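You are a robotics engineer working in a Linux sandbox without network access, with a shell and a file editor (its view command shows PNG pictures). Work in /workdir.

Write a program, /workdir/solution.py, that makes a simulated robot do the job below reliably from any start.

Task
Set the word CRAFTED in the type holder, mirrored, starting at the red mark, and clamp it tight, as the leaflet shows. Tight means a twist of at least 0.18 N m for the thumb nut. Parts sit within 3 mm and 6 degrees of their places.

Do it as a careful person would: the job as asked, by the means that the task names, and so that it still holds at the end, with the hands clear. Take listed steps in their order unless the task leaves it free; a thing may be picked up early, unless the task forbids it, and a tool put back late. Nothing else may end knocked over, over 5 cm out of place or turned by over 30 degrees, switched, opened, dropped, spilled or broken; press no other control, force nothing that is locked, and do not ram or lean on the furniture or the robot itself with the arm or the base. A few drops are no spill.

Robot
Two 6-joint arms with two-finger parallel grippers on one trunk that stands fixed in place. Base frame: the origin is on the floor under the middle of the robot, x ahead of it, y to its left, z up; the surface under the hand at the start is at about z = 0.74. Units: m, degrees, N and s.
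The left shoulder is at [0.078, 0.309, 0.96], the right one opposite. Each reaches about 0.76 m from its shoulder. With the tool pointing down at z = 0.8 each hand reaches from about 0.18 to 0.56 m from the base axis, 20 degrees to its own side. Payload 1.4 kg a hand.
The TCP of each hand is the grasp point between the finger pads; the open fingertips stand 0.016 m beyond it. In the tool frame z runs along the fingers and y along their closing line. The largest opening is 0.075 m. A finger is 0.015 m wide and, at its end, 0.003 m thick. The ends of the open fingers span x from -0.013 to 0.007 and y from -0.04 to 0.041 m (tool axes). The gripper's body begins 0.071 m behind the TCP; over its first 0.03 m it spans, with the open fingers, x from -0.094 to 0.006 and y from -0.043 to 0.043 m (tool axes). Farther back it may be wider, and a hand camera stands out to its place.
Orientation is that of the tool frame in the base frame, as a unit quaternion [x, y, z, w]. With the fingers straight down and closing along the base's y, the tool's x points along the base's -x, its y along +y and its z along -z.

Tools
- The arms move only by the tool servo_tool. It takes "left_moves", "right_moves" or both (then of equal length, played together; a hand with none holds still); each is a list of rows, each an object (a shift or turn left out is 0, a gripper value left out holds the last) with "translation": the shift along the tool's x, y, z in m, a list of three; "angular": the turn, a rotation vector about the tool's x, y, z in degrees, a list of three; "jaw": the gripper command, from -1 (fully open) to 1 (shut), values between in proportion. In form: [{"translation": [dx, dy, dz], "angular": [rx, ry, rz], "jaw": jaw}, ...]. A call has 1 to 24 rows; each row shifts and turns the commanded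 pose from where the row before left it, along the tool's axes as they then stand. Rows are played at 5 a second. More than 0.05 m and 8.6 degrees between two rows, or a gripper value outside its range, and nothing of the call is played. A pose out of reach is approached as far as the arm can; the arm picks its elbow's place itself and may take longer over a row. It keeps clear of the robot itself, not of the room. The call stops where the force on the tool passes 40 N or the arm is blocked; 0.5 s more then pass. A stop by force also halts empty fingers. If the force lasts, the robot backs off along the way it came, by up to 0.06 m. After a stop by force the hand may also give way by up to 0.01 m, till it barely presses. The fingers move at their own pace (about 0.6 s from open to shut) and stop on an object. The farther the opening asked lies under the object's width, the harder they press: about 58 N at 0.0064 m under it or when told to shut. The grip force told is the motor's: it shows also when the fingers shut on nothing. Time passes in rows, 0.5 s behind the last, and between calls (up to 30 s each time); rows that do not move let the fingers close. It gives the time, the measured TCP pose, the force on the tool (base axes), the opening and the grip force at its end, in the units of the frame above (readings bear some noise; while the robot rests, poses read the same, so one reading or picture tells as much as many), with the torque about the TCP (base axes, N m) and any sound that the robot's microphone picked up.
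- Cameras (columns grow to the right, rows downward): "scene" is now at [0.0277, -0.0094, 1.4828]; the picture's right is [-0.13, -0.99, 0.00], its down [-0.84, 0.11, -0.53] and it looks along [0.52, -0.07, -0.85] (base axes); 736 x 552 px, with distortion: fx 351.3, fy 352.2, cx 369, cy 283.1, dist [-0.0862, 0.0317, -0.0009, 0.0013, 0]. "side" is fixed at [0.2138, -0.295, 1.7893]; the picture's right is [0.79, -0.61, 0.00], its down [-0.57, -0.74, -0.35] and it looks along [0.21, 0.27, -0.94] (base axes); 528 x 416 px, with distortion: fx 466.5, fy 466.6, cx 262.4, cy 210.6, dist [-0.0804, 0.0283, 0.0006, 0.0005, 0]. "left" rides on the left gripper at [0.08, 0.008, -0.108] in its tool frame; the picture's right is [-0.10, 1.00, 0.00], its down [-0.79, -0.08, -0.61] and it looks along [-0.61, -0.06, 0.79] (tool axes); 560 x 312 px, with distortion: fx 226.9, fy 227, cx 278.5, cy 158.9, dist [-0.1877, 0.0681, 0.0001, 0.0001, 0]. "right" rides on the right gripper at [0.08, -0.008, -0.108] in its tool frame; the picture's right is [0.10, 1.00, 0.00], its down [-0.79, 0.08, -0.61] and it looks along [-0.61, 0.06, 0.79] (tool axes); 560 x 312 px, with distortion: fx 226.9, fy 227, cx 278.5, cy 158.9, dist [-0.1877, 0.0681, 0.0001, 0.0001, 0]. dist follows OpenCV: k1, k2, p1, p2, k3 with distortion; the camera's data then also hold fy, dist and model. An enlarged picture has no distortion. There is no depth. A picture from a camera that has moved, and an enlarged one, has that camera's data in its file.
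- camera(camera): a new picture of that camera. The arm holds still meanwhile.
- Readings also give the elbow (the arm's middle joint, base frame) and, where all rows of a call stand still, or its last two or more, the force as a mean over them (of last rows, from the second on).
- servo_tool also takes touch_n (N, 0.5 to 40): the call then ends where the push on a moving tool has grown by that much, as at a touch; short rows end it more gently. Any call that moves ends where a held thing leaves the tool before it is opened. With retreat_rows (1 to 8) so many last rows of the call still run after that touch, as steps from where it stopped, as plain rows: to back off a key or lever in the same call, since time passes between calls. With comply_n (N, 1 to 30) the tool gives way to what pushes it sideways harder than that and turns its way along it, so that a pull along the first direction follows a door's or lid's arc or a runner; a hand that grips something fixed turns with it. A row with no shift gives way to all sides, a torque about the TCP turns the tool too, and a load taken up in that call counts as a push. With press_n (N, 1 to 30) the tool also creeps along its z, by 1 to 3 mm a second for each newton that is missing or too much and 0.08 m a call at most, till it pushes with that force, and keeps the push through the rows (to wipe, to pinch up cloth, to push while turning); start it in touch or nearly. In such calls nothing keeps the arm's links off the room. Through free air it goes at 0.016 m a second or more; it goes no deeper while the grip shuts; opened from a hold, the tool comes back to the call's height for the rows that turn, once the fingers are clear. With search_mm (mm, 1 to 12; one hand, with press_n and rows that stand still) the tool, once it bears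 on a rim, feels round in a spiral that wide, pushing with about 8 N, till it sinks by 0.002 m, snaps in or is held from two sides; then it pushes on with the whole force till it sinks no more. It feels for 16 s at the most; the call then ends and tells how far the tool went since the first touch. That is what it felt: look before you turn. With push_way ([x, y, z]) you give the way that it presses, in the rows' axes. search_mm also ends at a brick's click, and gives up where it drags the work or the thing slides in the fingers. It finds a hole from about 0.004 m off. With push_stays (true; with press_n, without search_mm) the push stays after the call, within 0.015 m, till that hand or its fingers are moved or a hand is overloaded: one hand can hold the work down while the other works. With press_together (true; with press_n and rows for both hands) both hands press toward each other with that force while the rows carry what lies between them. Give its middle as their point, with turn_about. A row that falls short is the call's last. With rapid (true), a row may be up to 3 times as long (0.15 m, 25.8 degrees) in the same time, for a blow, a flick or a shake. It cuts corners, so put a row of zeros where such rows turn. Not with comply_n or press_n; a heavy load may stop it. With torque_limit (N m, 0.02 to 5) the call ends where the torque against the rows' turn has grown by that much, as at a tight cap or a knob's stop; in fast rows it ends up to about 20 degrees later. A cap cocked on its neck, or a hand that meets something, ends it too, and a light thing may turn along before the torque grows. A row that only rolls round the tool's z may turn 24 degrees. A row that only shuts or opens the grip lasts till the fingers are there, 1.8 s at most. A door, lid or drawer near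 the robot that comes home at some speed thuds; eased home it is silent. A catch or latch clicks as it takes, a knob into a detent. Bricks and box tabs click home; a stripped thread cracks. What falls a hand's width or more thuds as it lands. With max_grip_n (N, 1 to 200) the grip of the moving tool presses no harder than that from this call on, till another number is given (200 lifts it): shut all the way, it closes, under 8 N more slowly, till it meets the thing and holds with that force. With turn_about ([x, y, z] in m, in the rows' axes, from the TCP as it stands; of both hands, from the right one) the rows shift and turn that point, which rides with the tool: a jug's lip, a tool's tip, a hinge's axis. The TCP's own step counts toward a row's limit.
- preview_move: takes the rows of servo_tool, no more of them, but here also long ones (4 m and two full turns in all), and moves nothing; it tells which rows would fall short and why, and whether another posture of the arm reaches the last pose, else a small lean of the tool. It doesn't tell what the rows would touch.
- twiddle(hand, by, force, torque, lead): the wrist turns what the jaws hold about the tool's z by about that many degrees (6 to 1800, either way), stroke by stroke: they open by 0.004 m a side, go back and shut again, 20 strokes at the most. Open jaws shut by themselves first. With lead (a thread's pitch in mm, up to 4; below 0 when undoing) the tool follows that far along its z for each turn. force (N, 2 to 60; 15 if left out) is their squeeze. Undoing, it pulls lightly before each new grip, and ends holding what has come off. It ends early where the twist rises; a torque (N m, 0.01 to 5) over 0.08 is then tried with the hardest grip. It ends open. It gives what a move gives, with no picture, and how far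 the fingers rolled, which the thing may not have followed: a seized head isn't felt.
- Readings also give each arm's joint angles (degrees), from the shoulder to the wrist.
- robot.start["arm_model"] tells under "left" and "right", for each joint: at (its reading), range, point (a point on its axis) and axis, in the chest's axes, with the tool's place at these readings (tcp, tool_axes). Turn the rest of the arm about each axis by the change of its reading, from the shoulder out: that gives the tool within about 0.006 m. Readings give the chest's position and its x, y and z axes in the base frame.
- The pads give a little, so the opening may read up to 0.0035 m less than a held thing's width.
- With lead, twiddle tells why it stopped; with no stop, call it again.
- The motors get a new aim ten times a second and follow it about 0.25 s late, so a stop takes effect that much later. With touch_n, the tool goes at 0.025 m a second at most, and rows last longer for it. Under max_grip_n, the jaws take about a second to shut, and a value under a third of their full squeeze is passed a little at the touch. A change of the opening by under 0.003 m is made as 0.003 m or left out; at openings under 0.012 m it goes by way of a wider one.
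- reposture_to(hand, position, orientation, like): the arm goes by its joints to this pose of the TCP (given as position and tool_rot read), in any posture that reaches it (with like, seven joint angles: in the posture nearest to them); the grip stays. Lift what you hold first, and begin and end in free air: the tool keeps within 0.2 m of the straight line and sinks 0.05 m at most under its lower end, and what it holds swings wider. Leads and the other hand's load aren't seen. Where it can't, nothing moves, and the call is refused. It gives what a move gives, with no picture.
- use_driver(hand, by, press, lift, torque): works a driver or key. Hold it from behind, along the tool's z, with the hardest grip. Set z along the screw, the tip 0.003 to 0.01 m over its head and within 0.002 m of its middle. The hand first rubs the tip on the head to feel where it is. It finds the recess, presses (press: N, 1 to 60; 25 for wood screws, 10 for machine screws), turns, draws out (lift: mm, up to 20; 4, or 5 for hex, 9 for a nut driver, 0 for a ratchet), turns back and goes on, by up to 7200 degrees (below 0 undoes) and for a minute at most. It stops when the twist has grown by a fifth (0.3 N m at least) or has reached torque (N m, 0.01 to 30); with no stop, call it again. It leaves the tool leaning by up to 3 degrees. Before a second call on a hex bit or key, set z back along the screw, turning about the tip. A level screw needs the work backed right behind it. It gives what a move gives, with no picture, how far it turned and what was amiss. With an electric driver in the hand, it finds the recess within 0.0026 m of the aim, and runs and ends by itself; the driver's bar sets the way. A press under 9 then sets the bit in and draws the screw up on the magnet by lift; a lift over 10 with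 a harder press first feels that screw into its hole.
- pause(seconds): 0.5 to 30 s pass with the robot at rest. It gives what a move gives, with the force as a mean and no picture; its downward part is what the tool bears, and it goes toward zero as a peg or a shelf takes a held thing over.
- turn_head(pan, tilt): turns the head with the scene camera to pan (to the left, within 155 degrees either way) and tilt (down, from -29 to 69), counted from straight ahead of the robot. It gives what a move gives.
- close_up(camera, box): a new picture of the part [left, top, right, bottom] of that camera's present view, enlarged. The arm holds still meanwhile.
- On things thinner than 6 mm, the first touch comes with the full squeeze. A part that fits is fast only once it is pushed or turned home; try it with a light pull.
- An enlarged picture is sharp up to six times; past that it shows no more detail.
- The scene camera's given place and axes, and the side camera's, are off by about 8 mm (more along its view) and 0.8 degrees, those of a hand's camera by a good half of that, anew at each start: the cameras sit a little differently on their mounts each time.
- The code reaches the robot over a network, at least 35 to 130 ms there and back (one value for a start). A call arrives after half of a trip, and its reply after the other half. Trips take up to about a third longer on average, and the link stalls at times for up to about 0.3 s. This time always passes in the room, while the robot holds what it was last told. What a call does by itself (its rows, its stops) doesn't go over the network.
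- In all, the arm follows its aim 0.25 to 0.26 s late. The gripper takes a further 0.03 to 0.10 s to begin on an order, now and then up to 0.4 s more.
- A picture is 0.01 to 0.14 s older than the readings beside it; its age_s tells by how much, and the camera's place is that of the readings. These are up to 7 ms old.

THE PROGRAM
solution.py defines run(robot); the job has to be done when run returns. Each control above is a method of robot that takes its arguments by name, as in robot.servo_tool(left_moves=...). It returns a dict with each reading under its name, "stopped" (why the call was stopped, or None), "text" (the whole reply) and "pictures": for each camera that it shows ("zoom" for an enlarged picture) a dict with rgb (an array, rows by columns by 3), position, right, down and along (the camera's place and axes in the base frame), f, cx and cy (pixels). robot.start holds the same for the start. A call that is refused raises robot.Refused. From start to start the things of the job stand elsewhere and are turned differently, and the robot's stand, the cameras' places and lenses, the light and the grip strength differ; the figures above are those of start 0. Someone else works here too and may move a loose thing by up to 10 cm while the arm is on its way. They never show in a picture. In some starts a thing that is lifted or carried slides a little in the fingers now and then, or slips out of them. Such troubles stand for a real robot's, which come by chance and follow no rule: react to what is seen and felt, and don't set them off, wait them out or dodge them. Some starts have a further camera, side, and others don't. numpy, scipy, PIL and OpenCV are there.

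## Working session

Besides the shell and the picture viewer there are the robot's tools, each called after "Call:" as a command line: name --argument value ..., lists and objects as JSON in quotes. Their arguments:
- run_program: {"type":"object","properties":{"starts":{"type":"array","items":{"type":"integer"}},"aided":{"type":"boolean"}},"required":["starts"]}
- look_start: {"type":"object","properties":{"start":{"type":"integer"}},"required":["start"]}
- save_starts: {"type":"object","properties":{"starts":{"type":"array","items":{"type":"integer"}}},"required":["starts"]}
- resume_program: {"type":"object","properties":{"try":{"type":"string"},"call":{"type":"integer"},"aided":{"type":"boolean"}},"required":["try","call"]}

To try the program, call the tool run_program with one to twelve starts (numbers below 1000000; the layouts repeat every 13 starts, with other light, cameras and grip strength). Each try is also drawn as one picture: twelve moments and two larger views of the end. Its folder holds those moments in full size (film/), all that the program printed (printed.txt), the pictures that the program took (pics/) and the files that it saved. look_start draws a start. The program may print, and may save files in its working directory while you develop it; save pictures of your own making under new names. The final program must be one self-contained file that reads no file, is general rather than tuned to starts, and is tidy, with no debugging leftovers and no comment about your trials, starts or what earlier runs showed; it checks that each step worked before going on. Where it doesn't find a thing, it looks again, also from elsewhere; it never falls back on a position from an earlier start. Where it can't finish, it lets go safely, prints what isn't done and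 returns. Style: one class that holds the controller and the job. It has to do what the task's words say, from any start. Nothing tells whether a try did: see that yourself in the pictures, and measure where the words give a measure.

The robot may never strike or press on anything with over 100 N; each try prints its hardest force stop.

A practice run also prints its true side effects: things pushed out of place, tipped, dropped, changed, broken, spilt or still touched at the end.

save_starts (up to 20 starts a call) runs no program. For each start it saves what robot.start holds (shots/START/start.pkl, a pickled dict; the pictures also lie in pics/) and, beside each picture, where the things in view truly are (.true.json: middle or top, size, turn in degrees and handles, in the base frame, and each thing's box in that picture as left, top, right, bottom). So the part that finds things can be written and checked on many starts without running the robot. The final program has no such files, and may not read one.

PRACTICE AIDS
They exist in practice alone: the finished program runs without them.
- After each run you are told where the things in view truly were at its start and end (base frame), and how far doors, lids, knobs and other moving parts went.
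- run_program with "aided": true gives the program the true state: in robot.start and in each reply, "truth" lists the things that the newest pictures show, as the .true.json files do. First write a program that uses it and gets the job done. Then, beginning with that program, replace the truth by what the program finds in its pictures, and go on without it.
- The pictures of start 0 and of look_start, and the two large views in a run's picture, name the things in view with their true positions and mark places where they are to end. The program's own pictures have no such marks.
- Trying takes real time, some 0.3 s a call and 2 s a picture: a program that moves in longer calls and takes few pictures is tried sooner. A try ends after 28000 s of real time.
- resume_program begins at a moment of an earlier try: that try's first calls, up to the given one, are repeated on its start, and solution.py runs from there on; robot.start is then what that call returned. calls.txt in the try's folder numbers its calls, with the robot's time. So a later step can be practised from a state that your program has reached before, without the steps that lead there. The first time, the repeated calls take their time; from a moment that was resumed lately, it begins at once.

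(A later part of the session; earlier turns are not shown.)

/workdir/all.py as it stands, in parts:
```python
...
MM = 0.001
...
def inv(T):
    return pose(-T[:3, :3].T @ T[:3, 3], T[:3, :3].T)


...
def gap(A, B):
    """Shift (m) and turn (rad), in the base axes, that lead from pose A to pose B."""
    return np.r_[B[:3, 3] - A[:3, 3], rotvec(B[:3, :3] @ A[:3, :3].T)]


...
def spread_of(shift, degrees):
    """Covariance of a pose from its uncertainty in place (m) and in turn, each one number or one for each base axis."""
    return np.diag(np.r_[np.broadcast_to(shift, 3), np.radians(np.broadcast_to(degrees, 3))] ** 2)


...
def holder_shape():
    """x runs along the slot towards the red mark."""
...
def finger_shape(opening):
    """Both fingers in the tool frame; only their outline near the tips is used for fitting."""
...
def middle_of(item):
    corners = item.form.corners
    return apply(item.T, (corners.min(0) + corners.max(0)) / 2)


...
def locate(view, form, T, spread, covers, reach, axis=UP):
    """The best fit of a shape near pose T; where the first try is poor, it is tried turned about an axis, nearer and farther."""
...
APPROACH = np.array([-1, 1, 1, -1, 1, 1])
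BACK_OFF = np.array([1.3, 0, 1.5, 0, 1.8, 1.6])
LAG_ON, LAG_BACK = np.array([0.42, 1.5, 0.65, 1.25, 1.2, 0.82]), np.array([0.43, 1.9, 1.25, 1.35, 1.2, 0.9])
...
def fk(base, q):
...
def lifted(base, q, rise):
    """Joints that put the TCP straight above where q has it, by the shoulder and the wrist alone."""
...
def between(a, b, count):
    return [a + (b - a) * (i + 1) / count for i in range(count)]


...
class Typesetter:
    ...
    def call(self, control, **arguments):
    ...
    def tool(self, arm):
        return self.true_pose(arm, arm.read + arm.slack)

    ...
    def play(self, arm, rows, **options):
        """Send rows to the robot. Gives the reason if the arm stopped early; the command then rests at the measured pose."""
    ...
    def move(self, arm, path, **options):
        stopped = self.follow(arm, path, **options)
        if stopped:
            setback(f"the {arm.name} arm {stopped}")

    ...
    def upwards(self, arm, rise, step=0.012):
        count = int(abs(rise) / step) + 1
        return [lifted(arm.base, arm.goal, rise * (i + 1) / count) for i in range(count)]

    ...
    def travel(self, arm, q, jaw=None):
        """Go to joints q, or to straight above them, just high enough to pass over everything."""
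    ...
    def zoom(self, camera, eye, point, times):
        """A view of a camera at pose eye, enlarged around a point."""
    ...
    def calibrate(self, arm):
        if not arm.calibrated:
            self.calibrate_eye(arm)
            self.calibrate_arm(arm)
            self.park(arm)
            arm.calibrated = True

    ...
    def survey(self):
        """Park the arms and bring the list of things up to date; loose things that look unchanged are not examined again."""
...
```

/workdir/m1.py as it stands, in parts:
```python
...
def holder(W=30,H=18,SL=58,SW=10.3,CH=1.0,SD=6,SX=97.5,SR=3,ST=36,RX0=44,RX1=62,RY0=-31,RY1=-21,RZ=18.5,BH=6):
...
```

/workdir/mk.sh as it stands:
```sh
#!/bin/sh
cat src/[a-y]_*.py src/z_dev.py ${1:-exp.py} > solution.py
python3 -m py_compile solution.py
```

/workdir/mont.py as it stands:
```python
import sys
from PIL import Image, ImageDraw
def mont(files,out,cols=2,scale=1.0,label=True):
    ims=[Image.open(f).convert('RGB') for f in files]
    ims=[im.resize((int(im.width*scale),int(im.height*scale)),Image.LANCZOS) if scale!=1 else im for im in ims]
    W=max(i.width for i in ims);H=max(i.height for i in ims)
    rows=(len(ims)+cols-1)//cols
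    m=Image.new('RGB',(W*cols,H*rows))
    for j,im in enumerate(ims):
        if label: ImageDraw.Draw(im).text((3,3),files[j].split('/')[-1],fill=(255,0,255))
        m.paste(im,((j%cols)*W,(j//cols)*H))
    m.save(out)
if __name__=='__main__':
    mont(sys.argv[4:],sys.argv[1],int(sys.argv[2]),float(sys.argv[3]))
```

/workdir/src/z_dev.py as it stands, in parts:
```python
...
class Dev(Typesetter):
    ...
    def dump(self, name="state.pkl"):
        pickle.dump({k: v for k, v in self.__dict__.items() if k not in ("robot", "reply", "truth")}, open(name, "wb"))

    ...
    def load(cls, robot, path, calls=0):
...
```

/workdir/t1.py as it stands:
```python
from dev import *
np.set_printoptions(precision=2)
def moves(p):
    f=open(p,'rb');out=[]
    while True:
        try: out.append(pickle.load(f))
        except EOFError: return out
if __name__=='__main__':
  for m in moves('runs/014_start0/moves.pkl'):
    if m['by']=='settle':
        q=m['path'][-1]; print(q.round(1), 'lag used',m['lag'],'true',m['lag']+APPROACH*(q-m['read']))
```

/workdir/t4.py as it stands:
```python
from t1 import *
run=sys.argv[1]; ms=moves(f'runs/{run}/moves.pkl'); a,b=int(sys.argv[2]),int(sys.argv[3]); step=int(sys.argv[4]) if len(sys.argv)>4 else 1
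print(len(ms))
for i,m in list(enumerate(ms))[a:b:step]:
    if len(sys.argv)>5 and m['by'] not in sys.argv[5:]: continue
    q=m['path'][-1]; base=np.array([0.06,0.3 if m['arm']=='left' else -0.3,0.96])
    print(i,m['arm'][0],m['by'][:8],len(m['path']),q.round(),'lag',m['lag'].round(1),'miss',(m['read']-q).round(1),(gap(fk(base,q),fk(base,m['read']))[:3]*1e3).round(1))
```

```bash
cd /workdir && cat > exp.py <<'E'


def run(robot):
    J = Dev(robot)
    J.survey()
    arm = J.arms[0]
    J.calibrate(arm)
    q = lifted(arm.base, np.array([-30, 60.1, 53.2, 45.6, -26, 56]), 0.05)
    J.travel(arm, q)
    arm.lag = np.array([0.35, 1.7, 0.1, 1.1, 1.0, 0.7])
    top = lifted(arm.base, q, 0.036) - APPROACH * BACK_OFF; middle = lifted(arm.base, q, 0.021)
    first = [top - APPROACH * 0.2, top] + between(top, middle, 5)
    V = {"now": first + between(middle, q, 5), "straight": [top - APPROACH * 0.2, top] + between(top, q, 12)}
    log = []
    def rec(tag):
        v = J.zoom(arm.name, J.tool(arm) @ arm.eye, middle_of(J.holder), 1.6)
        f = locate(v, holder_shape(), J.holder.T, spread_of(0.01, 3), [(finger_shape(round(arm.opening / MM, 1)), J.tool(arm))], 0.01)
        log.append(dict(tag=tag, goal=arm.goal, read=arm.read, joints=J.reply["left_joint angles"], elbow=J.reply["left_elbow"], tool=J.tool(arm), seen=J.holder.T @ inv(f.T) @ J.tool(arm), support=f.support, aim=arm.aim))
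    for name, path in V.items():
        for k in range(10):
            J.move(arm, J.upwards(arm, 0.036) + path); rec(name)
    for k in range(4):
        J.call("pause", seconds=0.5); rec("pause")
    for k in range(4):
        J.play(arm, [{}]); rec("zero")
    for k in range(12):
        J.move(arm, [arm.goal + [0, 0.15, 0, 0, 0, 0]]); rec("shoulder")
    pickle.dump(log, open("log.pkl", "wb"))
E
./mk.sh
```

```text
(no output)
```

Call:
run_program --starts '[2]' --aided true

```text
start 2: the program ran to its end; ended at 132 s after 103 calls; force stops 0; side effects: none; picture: runs/023_start2/film.png
truly, at the start (base frame, m): type holder middle [0.503, 0.021, 0.758], turned -91.0 degrees; brass letter c middle [0.519, 0.34, 0.761], turned -93.0 degrees; brass letter r middle [0.691, 0.289, 0.755], turned -115.0 degrees; brass letter a middle [0.404, 0.225, 0.748], turned -109.0 degrees; brass letter f middle [0.563, 0.14, 0.755], turned 61.0 degrees; brass letter t middle [0.498, 0.18, 0.761], turned -8.0 degrees; brass letter e middle [0.485, 0.327, 0.761], turned 22.0 degrees; brass letter d middle [0.573, 0.21, 0.761], turned 172.0 degrees; blank spacer middle [0.566, -0.086, 0.752], turned -63.0 degrees; clamp plate middle [0.575, -0.235, 0.756], turned -90.0 degrees; thumb nut middle [0.505, -0.23, 0.751], turned 90.0 degrees; thumb nut middle [0.43, -0.024, 0.745], turned 42.0 degrees; brass letter p middle [0.459, 0.285, 0.761], turned 81.0 degrees; yellow duster middle [0.541, 0.534, 0.75], its own corners [[0.682, 0.457, 0.741], [0.616, 0.642, 0.741], [0.437, 0.636, 0.743], [0.431, 0.46, 0.741]], 58% lying open; brass letter g middle [0.512, 0.278, 0.761], turned -102.0 degrees; clamp plate board middle [0.54, -0.235, 0.747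], turned -90.0 degrees
truly, at the end (base frame, m): type holder middle [0.503, 0.021, 0.758], turned -91.0 degrees; brass letter c middle [0.519, 0.34, 0.761], turned -93.0 degrees; brass letter r middle [0.691, 0.289, 0.755], turned -115.0 degrees; brass letter a middle [0.404, 0.225, 0.748], turned -109.0 degrees; brass letter f middle [0.563, 0.14, 0.755], turned 61.0 degrees; brass letter t middle [0.498, 0.18, 0.761], turned -8.0 degrees; brass letter e middle [0.485, 0.327, 0.761], turned 22.0 degrees; brass letter d middle [0.573, 0.21, 0.761], turned 172.0 degrees; blank spacer middle [0.566, -0.086, 0.752], turned -63.0 degrees; clamp plate middle [0.575, -0.235, 0.756], turned -90.0 degrees; thumb nut middle [0.505, -0.23, 0.751], turned 90.0 degrees; thumb nut middle [0.43, -0.024, 0.745], turned 42.0 degrees; clamp plate board middle [0.54, -0.235, 0.747], turned -90.0 degrees; type holder leaflet middle [0.78, 0.034, 0.873], turned -80.0 degrees; brass letter g middle [0.512, 0.278, 0.761], turned -102.0 degrees; letter board middle [0.512, 0.278, 0.743], turned -97.0 degrees
```

```bash
cd /workdir && cat > t6.py <<'E'
from dev import *
np.set_printoptions(precision=2)
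L=pickle.load(open('runs/023_start2/log.pkl','rb')); base=np.array([0.06,0.3,0.96])
T0=L[0]['tool']
for l in L:
    j=np.array(l['joints']); qj=np.array([j[0],j[1],j[3],j[4],j[5]-90,j[6]])
    print(l['tag'][:4],(l['read']-l['goal'])[1:4],'joints',j[[1,3,4]],'d',(l['read']-qj)[1:4],'read',(gap(T0,l['tool'])[:3]*1e3).round(1),'seen-read',(gap(l['tool'],l['seen'])*[1e3,1e3,1e3,57,57,57]).round(1))
E
python3 t6.py
```

```text
now [-0.4  -0.1  -0.11] joints [54.1 53.  48.5] d [-0.06  0.1  -0.13] read [0. 0. 0.] seen-read [ 0.9  1.4 -0.5  0.2  0.2  0.5]
now [-0.44  0.23 -0.51] joints [53.9 53.5 47.9] d [ 0.11 -0.07  0.07] read [ 0.4  0.4 -1. ] seen-read [ 1.1  1.5 -0.2  0.1  0.1  0.5]
now [-0.17 -0.34 -0.36] joints [54.3 52.9 48.1] d [-0.03 -0.04  0.02] read [ 1.6 -0.4 -0.5] seen-read [ 0.8  1.8 -1.2  0.2  0.2  0.5]
now [-0.03 -0.31 -0.08] joints [54.4 52.9 48.4] d [ 0.01 -0.01  0.  ] read [ 0.2  0.2 -2.5] seen-read [ 1.   1.6 -0.5  0.1  0.   0.4]
now [ 0.06 -0.85  0.14] joints [54.5 52.4 48.5] d [ 0.   -0.05  0.12] read [ 0.4 -1.8 -0.4] seen-read [ 1.   1.5 -0.5  0.1  0.1  0.4]
now [-0.27 -0.31 -0.51] joints [54.2 52.7 48. ] d [-0.03  0.19 -0.03] read [ 1.7 -1.2  0.3] seen-read [ 1.3  1.5 -1.   0.2  0.3  0.5]
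now [-0.15  0.24 -0.33] joints [54.4 53.3 48.3] d [-0.11  0.14 -0.15] read [-1.1  0.5 -4.2] seen-read [ 1.4  1.4 -0.6  0.1  0.2  0.4]
now [ 0.67 -0.85  0.41] joints [54.8 52.8 48.5] d [ 0.31 -0.45  0.39] read [-0.8 -0.4 -6.4] seen-read [ 0.7  1.4 -0.6  0.1  0.1  0.5]
now [-0.08 -0.63 -0.34] joints [54.4 52.6 48.1] d [-0.04 -0.03  0.04] read [ 2.5 -0.7  0.2] seen-read [ 1.3  1.5 -0.5  0.  -0.   0.4]
now [ 0.33 -0.84  0.22] joints [54.6 52.6 48.5] d [ 0.17 -0.24  0.2 ] read [ 0.3 -0.5 -3.2] seen-read [ 0.9  1.7 -0.7  0.   0.   0.5]
stra [-0.43 -0.13 -0.45] joints [54.  53.1 48. ] d [ 0.01 -0.03  0.03] read [2.1 0.5 0.8] seen-read [ 1.2  1.6 -0.4  0.   0.1  0.4]
stra [ 0.17 -0.51 -0.17] joints [54.6 52.8 48.2] d [ 0.01 -0.11  0.11] read [ 0.7 -0.5 -2.9] seen-read [ 1.2  1.1 -0.6  0.   0.   0.4]
stra [-0.49 -0.22 -0.44] joints [54.  52.8 48.2] d [-0.05  0.18 -0.16] read [ 1.7 -0.7  1.9] seen-read [ 1.3  1.7 -0.4  0.1  0.1  0.4]
stra [ 0.09 -0.61 -0.36] joints [54.7 52.3 48.3] d [-0.17  0.29 -0.18] read [ 2.6 -0.2 -1.5] seen-read [ 1.1  1.7 -1.   0.1  0.2  0.4]
stra [-0.17 -0.24 -0.55] joints [54.4 52.8 48. ] d [-0.13  0.16 -0.07] read [ 1.7 -0.6 -0.7] seen-read [ 1.4  1.7 -0.4  0.2  0.1  0.4]
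stra [-0.24 -0.38 -0.31] joints [54.1 53.  48.1] d [ 0.1  -0.18  0.07] read [ 1.8 -0.1  0.5] seen-read [ 1.   1.9 -0.9  0.1  0.1  0.4]
stra [ 0.28 -0.83 -0.11] joints [54.8 52.4 48.3] d [-0.08 -0.03  0.07] read [ 2.6  0.3 -2.2] seen-read [ 0.9  1.7 -1.3  0.1  0.1  0.4]
stra [ 0.08 -0.57 -0.16] joints [54.6 52.6 48.3] d [-0.07  0.03  0.02] read [ 1.2 -0.5 -1.8] seen-read [ 1.1  1.7 -0.5  0.   0.1  0.4]
stra [-0.25 -0.39 -0.24] joints [54.3 52.6 48.4] d [-0.11  0.21 -0.16] read [ 1.3 -0.6  0.4] seen-read [ 1.3  1.7 -0.4  0.1  0.1  0.4]
stra [-0.11 -0.49 -0.13] joints [54.4 52.6 48.4] d [-0.07  0.11 -0.05] read [ 1.1 -0.6 -0.5] seen-read [ 1.4  1.7 -0.4  0.1  0.1  0.5]
paus [-0.13 -0.4  -0.24] joints [54.4 52.6 48.4] d [-0.08  0.2  -0.16] read [ 1.2 -0.6 -0.8] seen-read [ 1.2  1.6 -0.5  0.1  0.2  0.4]
paus [ 0.01 -0.65 -0.02] joints [54.4 52.6 48.4] d [ 0.05 -0.05  0.06] read [ 1.1 -0.7 -1. ] seen-read [ 1.   1.6 -0.6  0.   0.1  0.4]
paus [-0.01 -0.52 -0.12] joints [54.4 52.6 48.4] d [ 0.03  0.08 -0.04] read [ 1.1 -0.5 -1.4] seen-read [ 1.1  1.4 -0.4  0.1  0.2  0.4]
paus [-0.04 -0.42 -0.19] joints [54.5 52.7 48.4] d [-0.1   0.08 -0.11] read [ 1.  -0.5 -1.6] seen-read [ 1.1  1.3 -0.5  0.1  0.2  0.4]
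zero [-0.05 -0.36 -0.26] joints [54.5 52.7 48.4] d [-0.11  0.14 -0.18] read [ 0.9 -0.6 -1.8] seen-read [ 1.   1.5 -0.4  0.1  0.2  0.4]
zero [-0.01 -0.38 -0.25] joints [54.5 52.7 48.4] d [-0.07  0.12 -0.16] read [ 0.8 -0.7 -2. ] seen-read [ 1.2  1.4 -0.5  0.2  0.2  0.4]
zero [-0.03 -0.28 -0.32] joints [54.5 52.7 48.4] d [-0.09  0.22 -0.23] read [ 0.7 -0.7 -2.2] seen-read [ 1.1  1.5 -0.5  0.2  0.2  0.4]
zero [-0.06 -0.19 -0.39] joints [54.5 52.7 48.4] d [-0.12  0.31 -0.31] read [ 0.6 -0.7 -2.4] seen-read [ 0.9  1.5 -0.4  0.2  0.1  0.4]
shou [-0.15 -0.32 -0.32] joints [54.5 52.7 48.3] d [-0.06  0.18 -0.14] read [ 0.7 -0.9 -2.3] seen-read [ 0.9  1.5 -0.7  0.2  0.1  0.4]
shou [ 0.13 -0.67  0.02] joints [54.8 52.7 48.3] d [ 0.07 -0.17  0.2 ] read [ 0.3 -0.7 -4.8] seen-read [ 1.   1.5 -0.6  0.1  0.1  0.5]
shou [-0.   -0.43 -0.17] joints [54.9 52.7 48.3] d [-0.01  0.07  0.01] read [-0.1 -0.7 -6.2] seen-read [ 1.1  1.5 -0.6  0.1  0.2  0.4]
shou [-0.04 -0.58 -0.14] joints [55.  52.7 48.2] d [ 0.01 -0.08  0.15] read [ 0.2 -0.8 -6.5] seen-read [ 0.9  1.5 -0.7  0.   0.1  0.4]
shou [-0.2  -0.41 -0.28] joints [55.  52.8 48.2] d [-0.01 -0.01  0.  ] read [ 0.2 -0.6 -7.1] seen-read [ 0.9  1.4 -0.3  0.1  0.1  0.4]
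shou [-0.19 -0.53 -0.4 ] joints [55.2 52.7 48. ] d [-0.04 -0.03  0.08] read [ 0.8 -1.1 -7.7] seen-read [ 0.7  1.6 -2.8  0.2  0.2  0.5]
shou [ 0.44 -0.51 -0.47] joints [55.9 52.7 48. ] d [ 0.03 -0.01  0.01] read [ -0.1  -0.5 -15.1] seen-read [ 0.9  1.2 -0.8  0.1  0.2  0.4]
shou [ 0.27 -0.47 -0.51] joints [55.9 52.7 48. ] d [ 0.02  0.03 -0.03] read [ -0.2  -0.6 -15.2] seen-read [ 0.9  1.3 -0.8  0.1  0.1  0.4]
shou [ 0.13 -0.43 -0.55] joints [55.9 52.7 48. ] d [ 0.02  0.07 -0.07] read [ -0.2  -0.6 -15.4] seen-read [ 0.8  1.2 -0.7  0.2  0.1  0.4]
shou [-0.05 -0.34 -0.62] joints [55.9 52.8 47.9] d [-0.    0.06 -0.04] read [ -0.3  -0.6 -15.6] seen-read [ 0.9  1.2 -0.7  0.2  0.2  0.4]
shou [ 0.19 -0.24 -0.65] joints [56.4 52.7 48. ] d [-0.11  0.26 -0.17] read [ -1.2  -0.2 -19.9] seen-read [ 1.1  1.3 -0.7  0.2  0.1  0.3]
shou [ 0.23 -0.6  -0.33] joints [56.4 52.8 47.9] d [ 0.07 -0.2   0.25] read [ -1.3  -0.3 -20. ] seen-read [ 1.2  1.5 -0.7  0.2 -0.   0.4]
```

```bash
cd /workdir && cat > t7.py <<'E'
from t1 import *
for run in sys.argv[1:]:
  ms=moves(f'runs/{run}/moves.pkl')
  for arm in ('left','right'):
    base=np.array([0.06,0.3 if arm=='left' else -0.3,0.96])
    ok=[m for i,m in enumerate(ms) if m['arm']==arm and not (run=='021_start0' and i>412 and arm=='left')]
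    S=[m for m in ok if m['by'] in('travel','let_go','take')]
    out=[]
    for j in range(6):
        for w in (1,-1):
            v=[w*APPROACH[j]*(m['path'][-1][j]-m['read'][j])+(m['lag'][j] if w==1 else LAG_BACK[j]) for m in S if m['way'][j]==w*APPROACH[j] and abs(m['path'][-1][j]-m['before'][j])>2]
            out.append(f"{np.median(v):.2f}±{np.std(v):.2f}" if v else '-')
    print(run,arm,'on',out[::2],'back',out[1::2])
    for by in ('run_down','wind_back','feel_stroke','slide','let_go','take','travel'):
        d=np.array([gap(fk(base,m['path'][-1]),fk(base,m['read']))[:3]*1e3 for m in ok if m['by']==by])
        if len(d): print('   ',by,len(d),'mean',d.mean(0).round(1),'sd',d.std(0).round(1),'zmin/max',d[:,2].min().round(1),d[:,2].max().round(1))
E
python3 t7.py 021_start0 021_start2; python3 t4.py 021_start2 0 900 1 run_down wind_back | cut -c1-160 | sed -n '1,8p;24,40p'
```

```text
021_start0 left on ['0.04±0.22', '1.58±0.35', '0.93±0.26', '1.68±0.80', '1.31±0.26', '1.53±0.36'] back ['0.35±0.14', '1.80±0.74', '1.25±0.63', '1.34±0.33', '1.34±0.25', '1.37±0.28']
    run_down 4 mean [ 3.1 -1.7  1.9] sd [1.6 1.3 2.9] zmin/max -1.0 6.1
    wind_back 6 mean [ 1.6 -1.6 -1. ] sd [4.  3.6 5.9] zmin/max -7.3 11.0
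    slide 4 mean [0.  7.2 0.1] sd [0.2 0.5 0.2] zmin/max -0.2 0.5
    let_go 9 mean [ 1.   0.2 -1.8] sd [1.3 0.9 3. ] zmin/max -5.4 2.4
    take 7 mean [-2.3  1.3 -6.7] sd [1.4 0.8 3.7] zmin/max -11.8 -0.5
    travel 43 mean [ 0.1 -0.5  2.1] sd [2.8 3.2 4.5] zmin/max -6.5 10.9
021_start0 right on ['0.34±0.19', '1.37±0.30', '0.97±0.31', '1.46±0.41', '1.06±0.32', '1.17±0.45'] back ['0.15±0.17', '2.10±0.74', '1.17±0.47', '1.13±0.29', '0.95±0.18', '1.51±0.57']
    run_down 9 mean [0.  1.5 1.6] sd [0.2 0.4 0.3] zmin/max 0.9 2.0
    wind_back 14 mean [ 0.7 -0.  -0.2] sd [1.  0.3 0.4] zmin/max -0.9 0.9
    feel_stroke 79 mean [ 1.3  1.  -0.4] sd [0.8 1.  0.9] zmin/max -2.0 0.7
    slide 4 mean [2.  5.6 2. ] sd [0.3 0.9 0.2] zmin/max 1.7 2.3
    let_go 8 mean [-2.4 -0.3 -3.5] sd [1.2 0.8 2.1] zmin/max -7.4 -0.2
    take 8 mean [-2.3  0.  -4.7] sd [2.  1.2 3.4] zmin/max -9.3 0.3
    travel 44 mean [-0.9 -1.   1.2] sd [2.2 2.8 4.6] zmin/max -7.7 10.7
021_start2 left on ['0.11±0.22', '1.46±0.63', '0.88±0.41', '1.42±0.86', '1.19±0.19', '1.49±0.35'] back ['0.36±0.21', '2.24±0.85', '1.33±1.08', '0.95±0.46', '1.45±0.26', '1.38±0.42']
    run_down 7 mean [-0.3  0.7  2.5] sd [0.3 0.5 1.3] zmin/max -0.6 3.4
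    wind_back 14 mean [ 0.7 -0.4  1.8] sd [1.  0.6 0.9] zmin/max 0.6 3.9
    feel_stroke 133 mean [-0.1 -1.7 -2.6] sd [1.1 0.8 1.3] zmin/max -5.7 -0.5
    slide 8 mean [-0.6  7.5  1. ] sd [0.5 1.3 0.6] zmin/max -0.5 1.8
    let_go 11 mean [-2.8  3.2 -5.4] sd [1.7 1.  3.7] zmin/max -12.2 0.2
    take 11 mean [-3.8  1.6 -6.2] sd [2.6 1.7 3.6] zmin/max -13.1 -0.1
    travel 43 mean [-0.8 -0.3  1. ] sd [2.3 2.4 3.8] zmin/max -5.2 7.4
021_start2 right on ['0.36±0.14', '1.41±0.85', '0.87±0.66', '1.58±0.69', '1.07±0.28', '1.20±0.46'] back ['0.21±0.19', '1.34±0.89', '0.77±1.61', '1.18±0.91', '0.86±0.28', '1.30±0.35']
    run_down 9 mean [-1.3  0.6  0.2] sd [0.5 0.5 1.7] zmin/max -3.6 2.5
    wind_back 17 mean [ 0.4  0.3 -1.7] sd [1.1 0.6 1.3] zmin/max -3.7 0.3
    feel_stroke 77 mean [ 0.4 -0.8 -0.3] sd [0.8 0.8 0.8] zmin/max -1.8 1.5
    let_go 3 mean [-1.3 -0.9 -4.1] sd [0.5 0.1 1.4] zmin/max -6.0 -2.5
    take 3 mean [-4.  -0.6 -6.4] sd [1.7 1.6 2. ] zmin/max -8.8 -3.9
    travel 24 mean [ 0.1 -1.   2.8] sd [2.8 2.6 4.9] zmin/max -4.2 10.5
552
273 r wind_bac 1 [ 24.  72.  34.  80.  17. -93.] lag [ 0.4  2.  -0.4  1.1  0.9  0.7] miss [-0.   0.4 -0.  -0.2 -0.1  0.3] [-0.3 -0.4 -3.7]
277 r wind_bac 1 [ 25.  67.  43.  74.  17. -93.] lag [ 0.3  2.1 -0.3  1.   0.9  0.7] miss [-0.1  0.2 -0.1 -0.7  0.   0. ] [ 2.9  0.1 -1.4]
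279 r run_down 24 [ 26.  65.  46.  71. -13.  88.] lag [0.3 1.8 0.1 1.2 0.9 0.7] miss [-0.   0.1 -0.  -0.3  0.4 -2. ] [-1.   0.5 -1. ]
280 r wind_bac 24 [ 25.  65.  46.  72.  17. -93.] lag [0.3 1.8 0.1 1.2 0.9 0.7] miss [ 0.1 -0.4  0.7 -0.7 -0.1  1. ] [-0.2  0.2 -0. ]
281 r run_down 24 [ 26.  66.  46.  72. -13.  88.] lag [0.3 1.8 0.1 1.2 0.9 0.7] miss [ 0.1 -0.1 -0.  -0.1  0.  -2. ] [-0.8  0.1  1.3]
282 r wind_bac 24 [ 25.  66.  46.  72.  17. -93.] lag [0.3 1.8 0.1 1.2 0.9 0.7] miss [ 0.  -0.3  0.6 -0.9  0.   1.6] [ 0.6  0.5 -0.1]
283 r run_down 24 [ 26.  66.  46.  72. -13.  88.] lag [0.3 1.8 0.1 1.2 0.9 0.7] miss [ 0.  -0.  -0.3  0.2  0.2 -2.1] [-1.   0.4  1.8]
367 r wind_bac 24 [ 25.  66.  46.  71.  17. -93.] lag [ 0.3  2.  -0.4  0.7  0.9  0.7] miss [ 0.   0.3  0.  -0.8 -0.1  1.7] [ 0.7  0.2 -3. ]
376 r wind_bac 7 [ 25.  66.  47.  71.  17. -93.] lag [ 0.3  2.  -0.4  0.7  0.9  0.7] miss [ 0.1  0.7 -0.7 -0.  -0.   0.9] [ 0.4  1.1 -3. ]
381 l wind_bac 1 [-23.  58.  61.  63.  16. -86.] lag [0.3 1.5 0.4 1.2 1.  0.7] miss [ 0.1  0.1 -0.3 -0.1 -0.1 -0.1] [ 1.7 -0.1  0.6]
383 l run_down 24 [-23.  57.  62.  62. -13.  94.] lag [0.4 1.6 0.2 0.9 1.  0.7] miss [ 0.1  0.   0.  -0.3 -0.4 -1.8] [-0.9 -0.2 -0.6]
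384 l wind_bac 24 [-23.  57.  62.  62.  17. -87.] lag [0.4 1.6 0.2 0.9 1.  0.7] miss [ 0.  -0.  -0.3  0.1  0.   1.5] [0.  0.6 1.4]
385 l run_down 24 [-23.  58.  61.  63. -13.  94.] lag [0.4 1.6 0.2 0.9 1.  0.7] miss [-0.  -0.2 -0.3  0.3  0.  -2.1] [-0.5  0.1  2.9]
386 l wind_bac 24 [-23.  58.  61.  63.  17. -87.] lag [0.4 1.6 0.2 0.9 1.  0.7] miss [ 0.  -0.5  0.6 -0.6 -0.1  1.6] [-0.4  0.   1.8]
387 l run_down 24 [-23.  58.  61.  62. -13.  94.] lag [0.4 1.6 0.2 0.9 1.  0.7] miss [-0.  -0.5  0.2 -0.1  0.  -2. ] [-0.3  0.3  3. ]
388 l wind_bac 24 [-23.  57.  61.  62.  17. -87.] lag [0.4 1.6 0.2 0.9 1.  0.7] miss [-0.1 -0.4  0.4 -0.4 -0.   1.7] [-0.7 -0.4  1.8]
389 l run_down 24 [-23.  58.  61.  63. -13.  94.] lag [0.4 1.6 0.2 0.9 1.  0.7] miss [ 0.1  0.1 -0.9  1.1  0.2 -1.1] [-0.2  1.2  3.4]
390 l wind_bac 24 [-23.  58.  61.  63.  17. -87.] lag [0.4 1.6 0.2 0.9 1.  0.7] miss [ 0.   0.2 -0.7  0.4 -0.1  0.1] [ 1.2 -0.6  1.5]
391 l run_down 24 [-23.  58.  61.  62. -13.  94.] lag [0.4 1.6 0.2 0.9 1.  0.7] miss [ 0.1 -0.1 -0.6  0.5  0.1 -2.1] [0.  0.8 3. ]
392 l wind_bac 24 [-23.  58.  61.  62.  17. -87.] lag [0.4 1.6 0.2 0.9 1.  0.7] miss [-0.1  0.1 -0.5  0.5 -0.   0.7] [-0.7 -0.4  1.3]
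393 l run_down 24 [-23.  58.  61.  62. -13.  94.] lag [0.4 1.6 0.2 0.9 1.  0.7] miss [ 0.  -0.3 -0.  -0.   0.2 -2. ] [0.1 1.  2.8]
394 l wind_bac 24 [-23.  58.  61.  62.  17. -87.] lag [0.4 1.6 0.2 0.9 1.  0.7] miss [-0.  -0.4  0.4 -0.4 -0.1  1.5] [-0.3 -0.6  2. ]
395 l run_down 24 [-23.  58.  61.  62. -13.  94.] lag [0.4 1.6 0.2 0.9 1.  0.7] miss [ 0.   0.2 -1.   0.9  0.3 -1.8] [-0.1  1.3  2.7]
396 l wind_bac 24 [-23.  58.  61.  62.  17. -87.] lag [0.4 1.6 0.2 0.9 1.  0.7] miss [-0.1  0.2 -0.7  0.2 -0.1  1.4] [ 1.1 -1.6  1.7]
```

```bash
cd /workdir && R=runs/021_start2; ls $R | grep "^v0\(10[0-9]\|11[0-5]\|25[5-9]\|54[5-9]\|55[0-4]\|57[01]\)" | tr '\n' ' '; python3 mont.py pics/m.png 3 1 $R/v0547_look_holder.jpg $R/v0547_look_nut.jpg $R/v0554_look_nut.jpg $R/v0109_held_R.jpg $R/v0110_held_R.jpg $R/v0115_held_R.jpg $R/v0257_held_T.jpg $R/v0290_held_E.jpg $R/v0322_held_D.jpg
```

```text
v0100_look_R.jpg v0102_look_R.jpg v0104_look_R.jpg v0109_held_R.jpg v0110_held_R.jpg v0110_look_holder.jpg v0115_held_R.jpg v0115_look_holder.jpg v0257_held_T.jpg v0257_look_holder.jpg v0547_look_holder.jpg v0547_look_nut.jpg v0551_survey.jpg v0554_look_holder.jpg v0554_look_nut.jpg v0571_look_holder.jpg v0571_look_nut.jpg 
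```

View /workdir/pics/m.png

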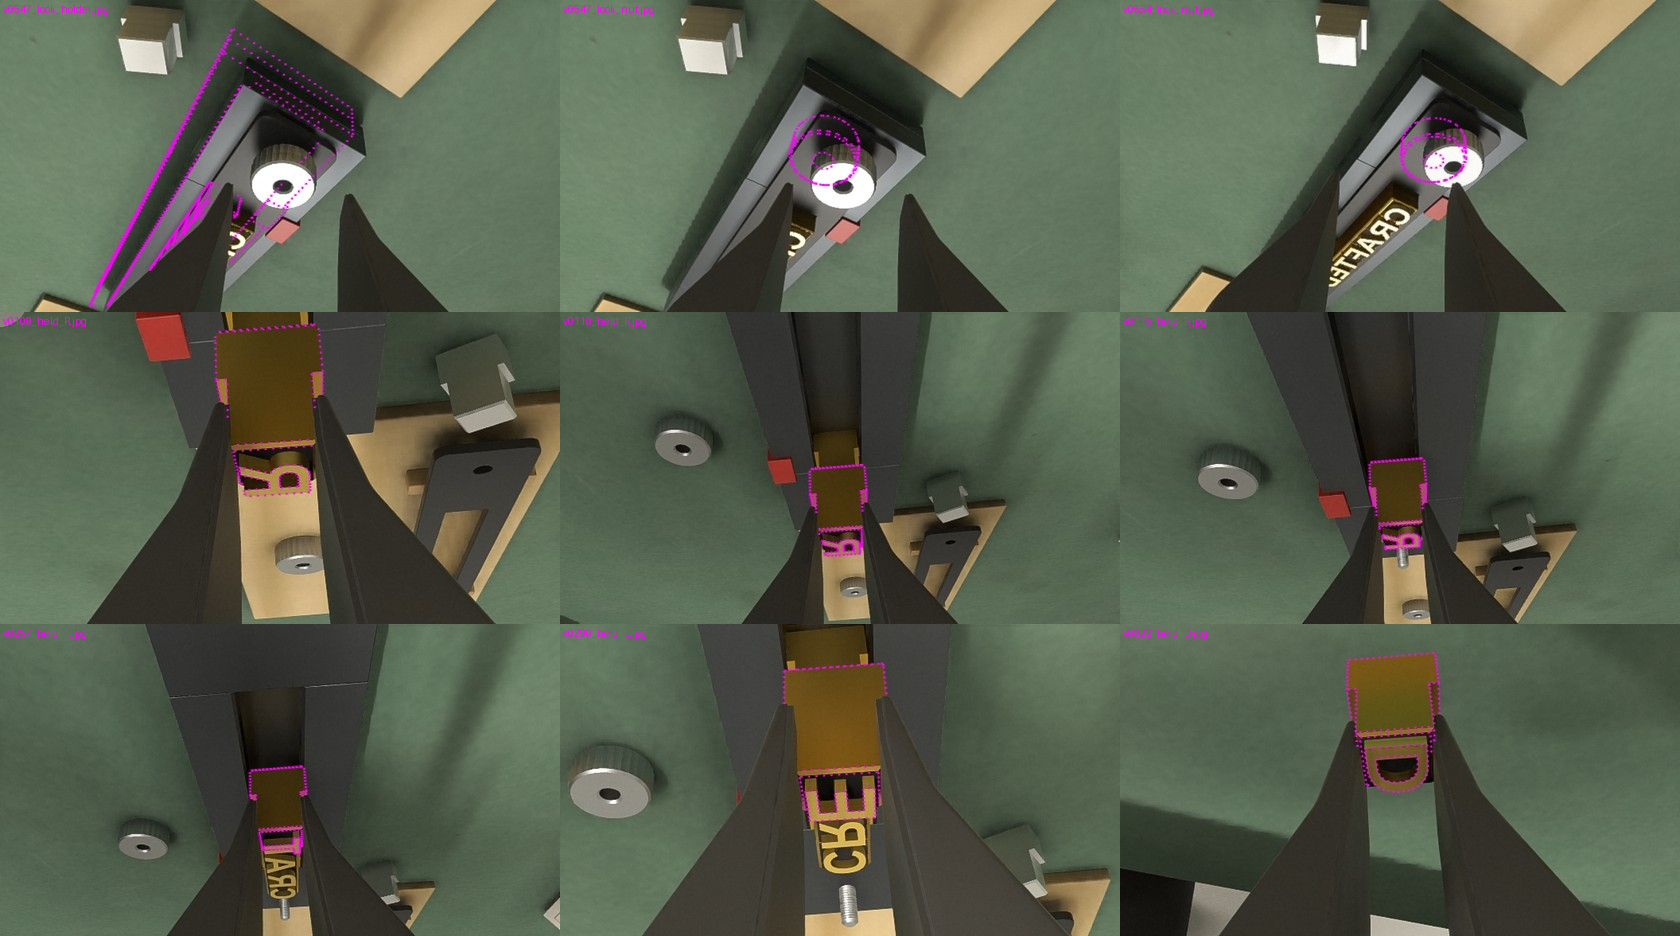

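```bash
cd /workdir && ls runs/021_start2/pics | head -8; ls runs/021_start2/pics | wc -l; du -sh runs/021_start2/pics runs/021_start2; cat runs/021_start2/pics/$(ls runs/021_start2/pics | grep json | sed -n 100p) | head -c 700; grep -c "close_up\|camera" runs/021_start2/calls.txt; ls runs/021_start2/*.pkl | head -3 | xargs ls -la
```

```text
000_left.json
000_left.png
000_right.json
000_right.png
000_scene.json
000_scene.png
000_side.json
000_side.png
516
82M	runs/021_start2/pics
493M	runs/021_start2
{"position": [0.4839, 0.028, 0.8222], "right": [-0.7861, 0.6112, 0.0924], "down": [0.2983, 0.2441, 0.9227], "along": [0.5414, 0.7529, -0.3742], "f": 764.3, "cx": 244.8, "cy": 202.8, "age_s": 0.033}254
-rw-r--r-- 1 agent agent   557193 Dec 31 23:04 runs/021_start2/moves.pkl
-rw-r--r-- 1 agent agent 23868909 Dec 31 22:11 runs/021_start2/s10.pkl
-rw-r--r-- 1 agent agent 23877982 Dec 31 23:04 runs/021_start2/s1007.pkl
```

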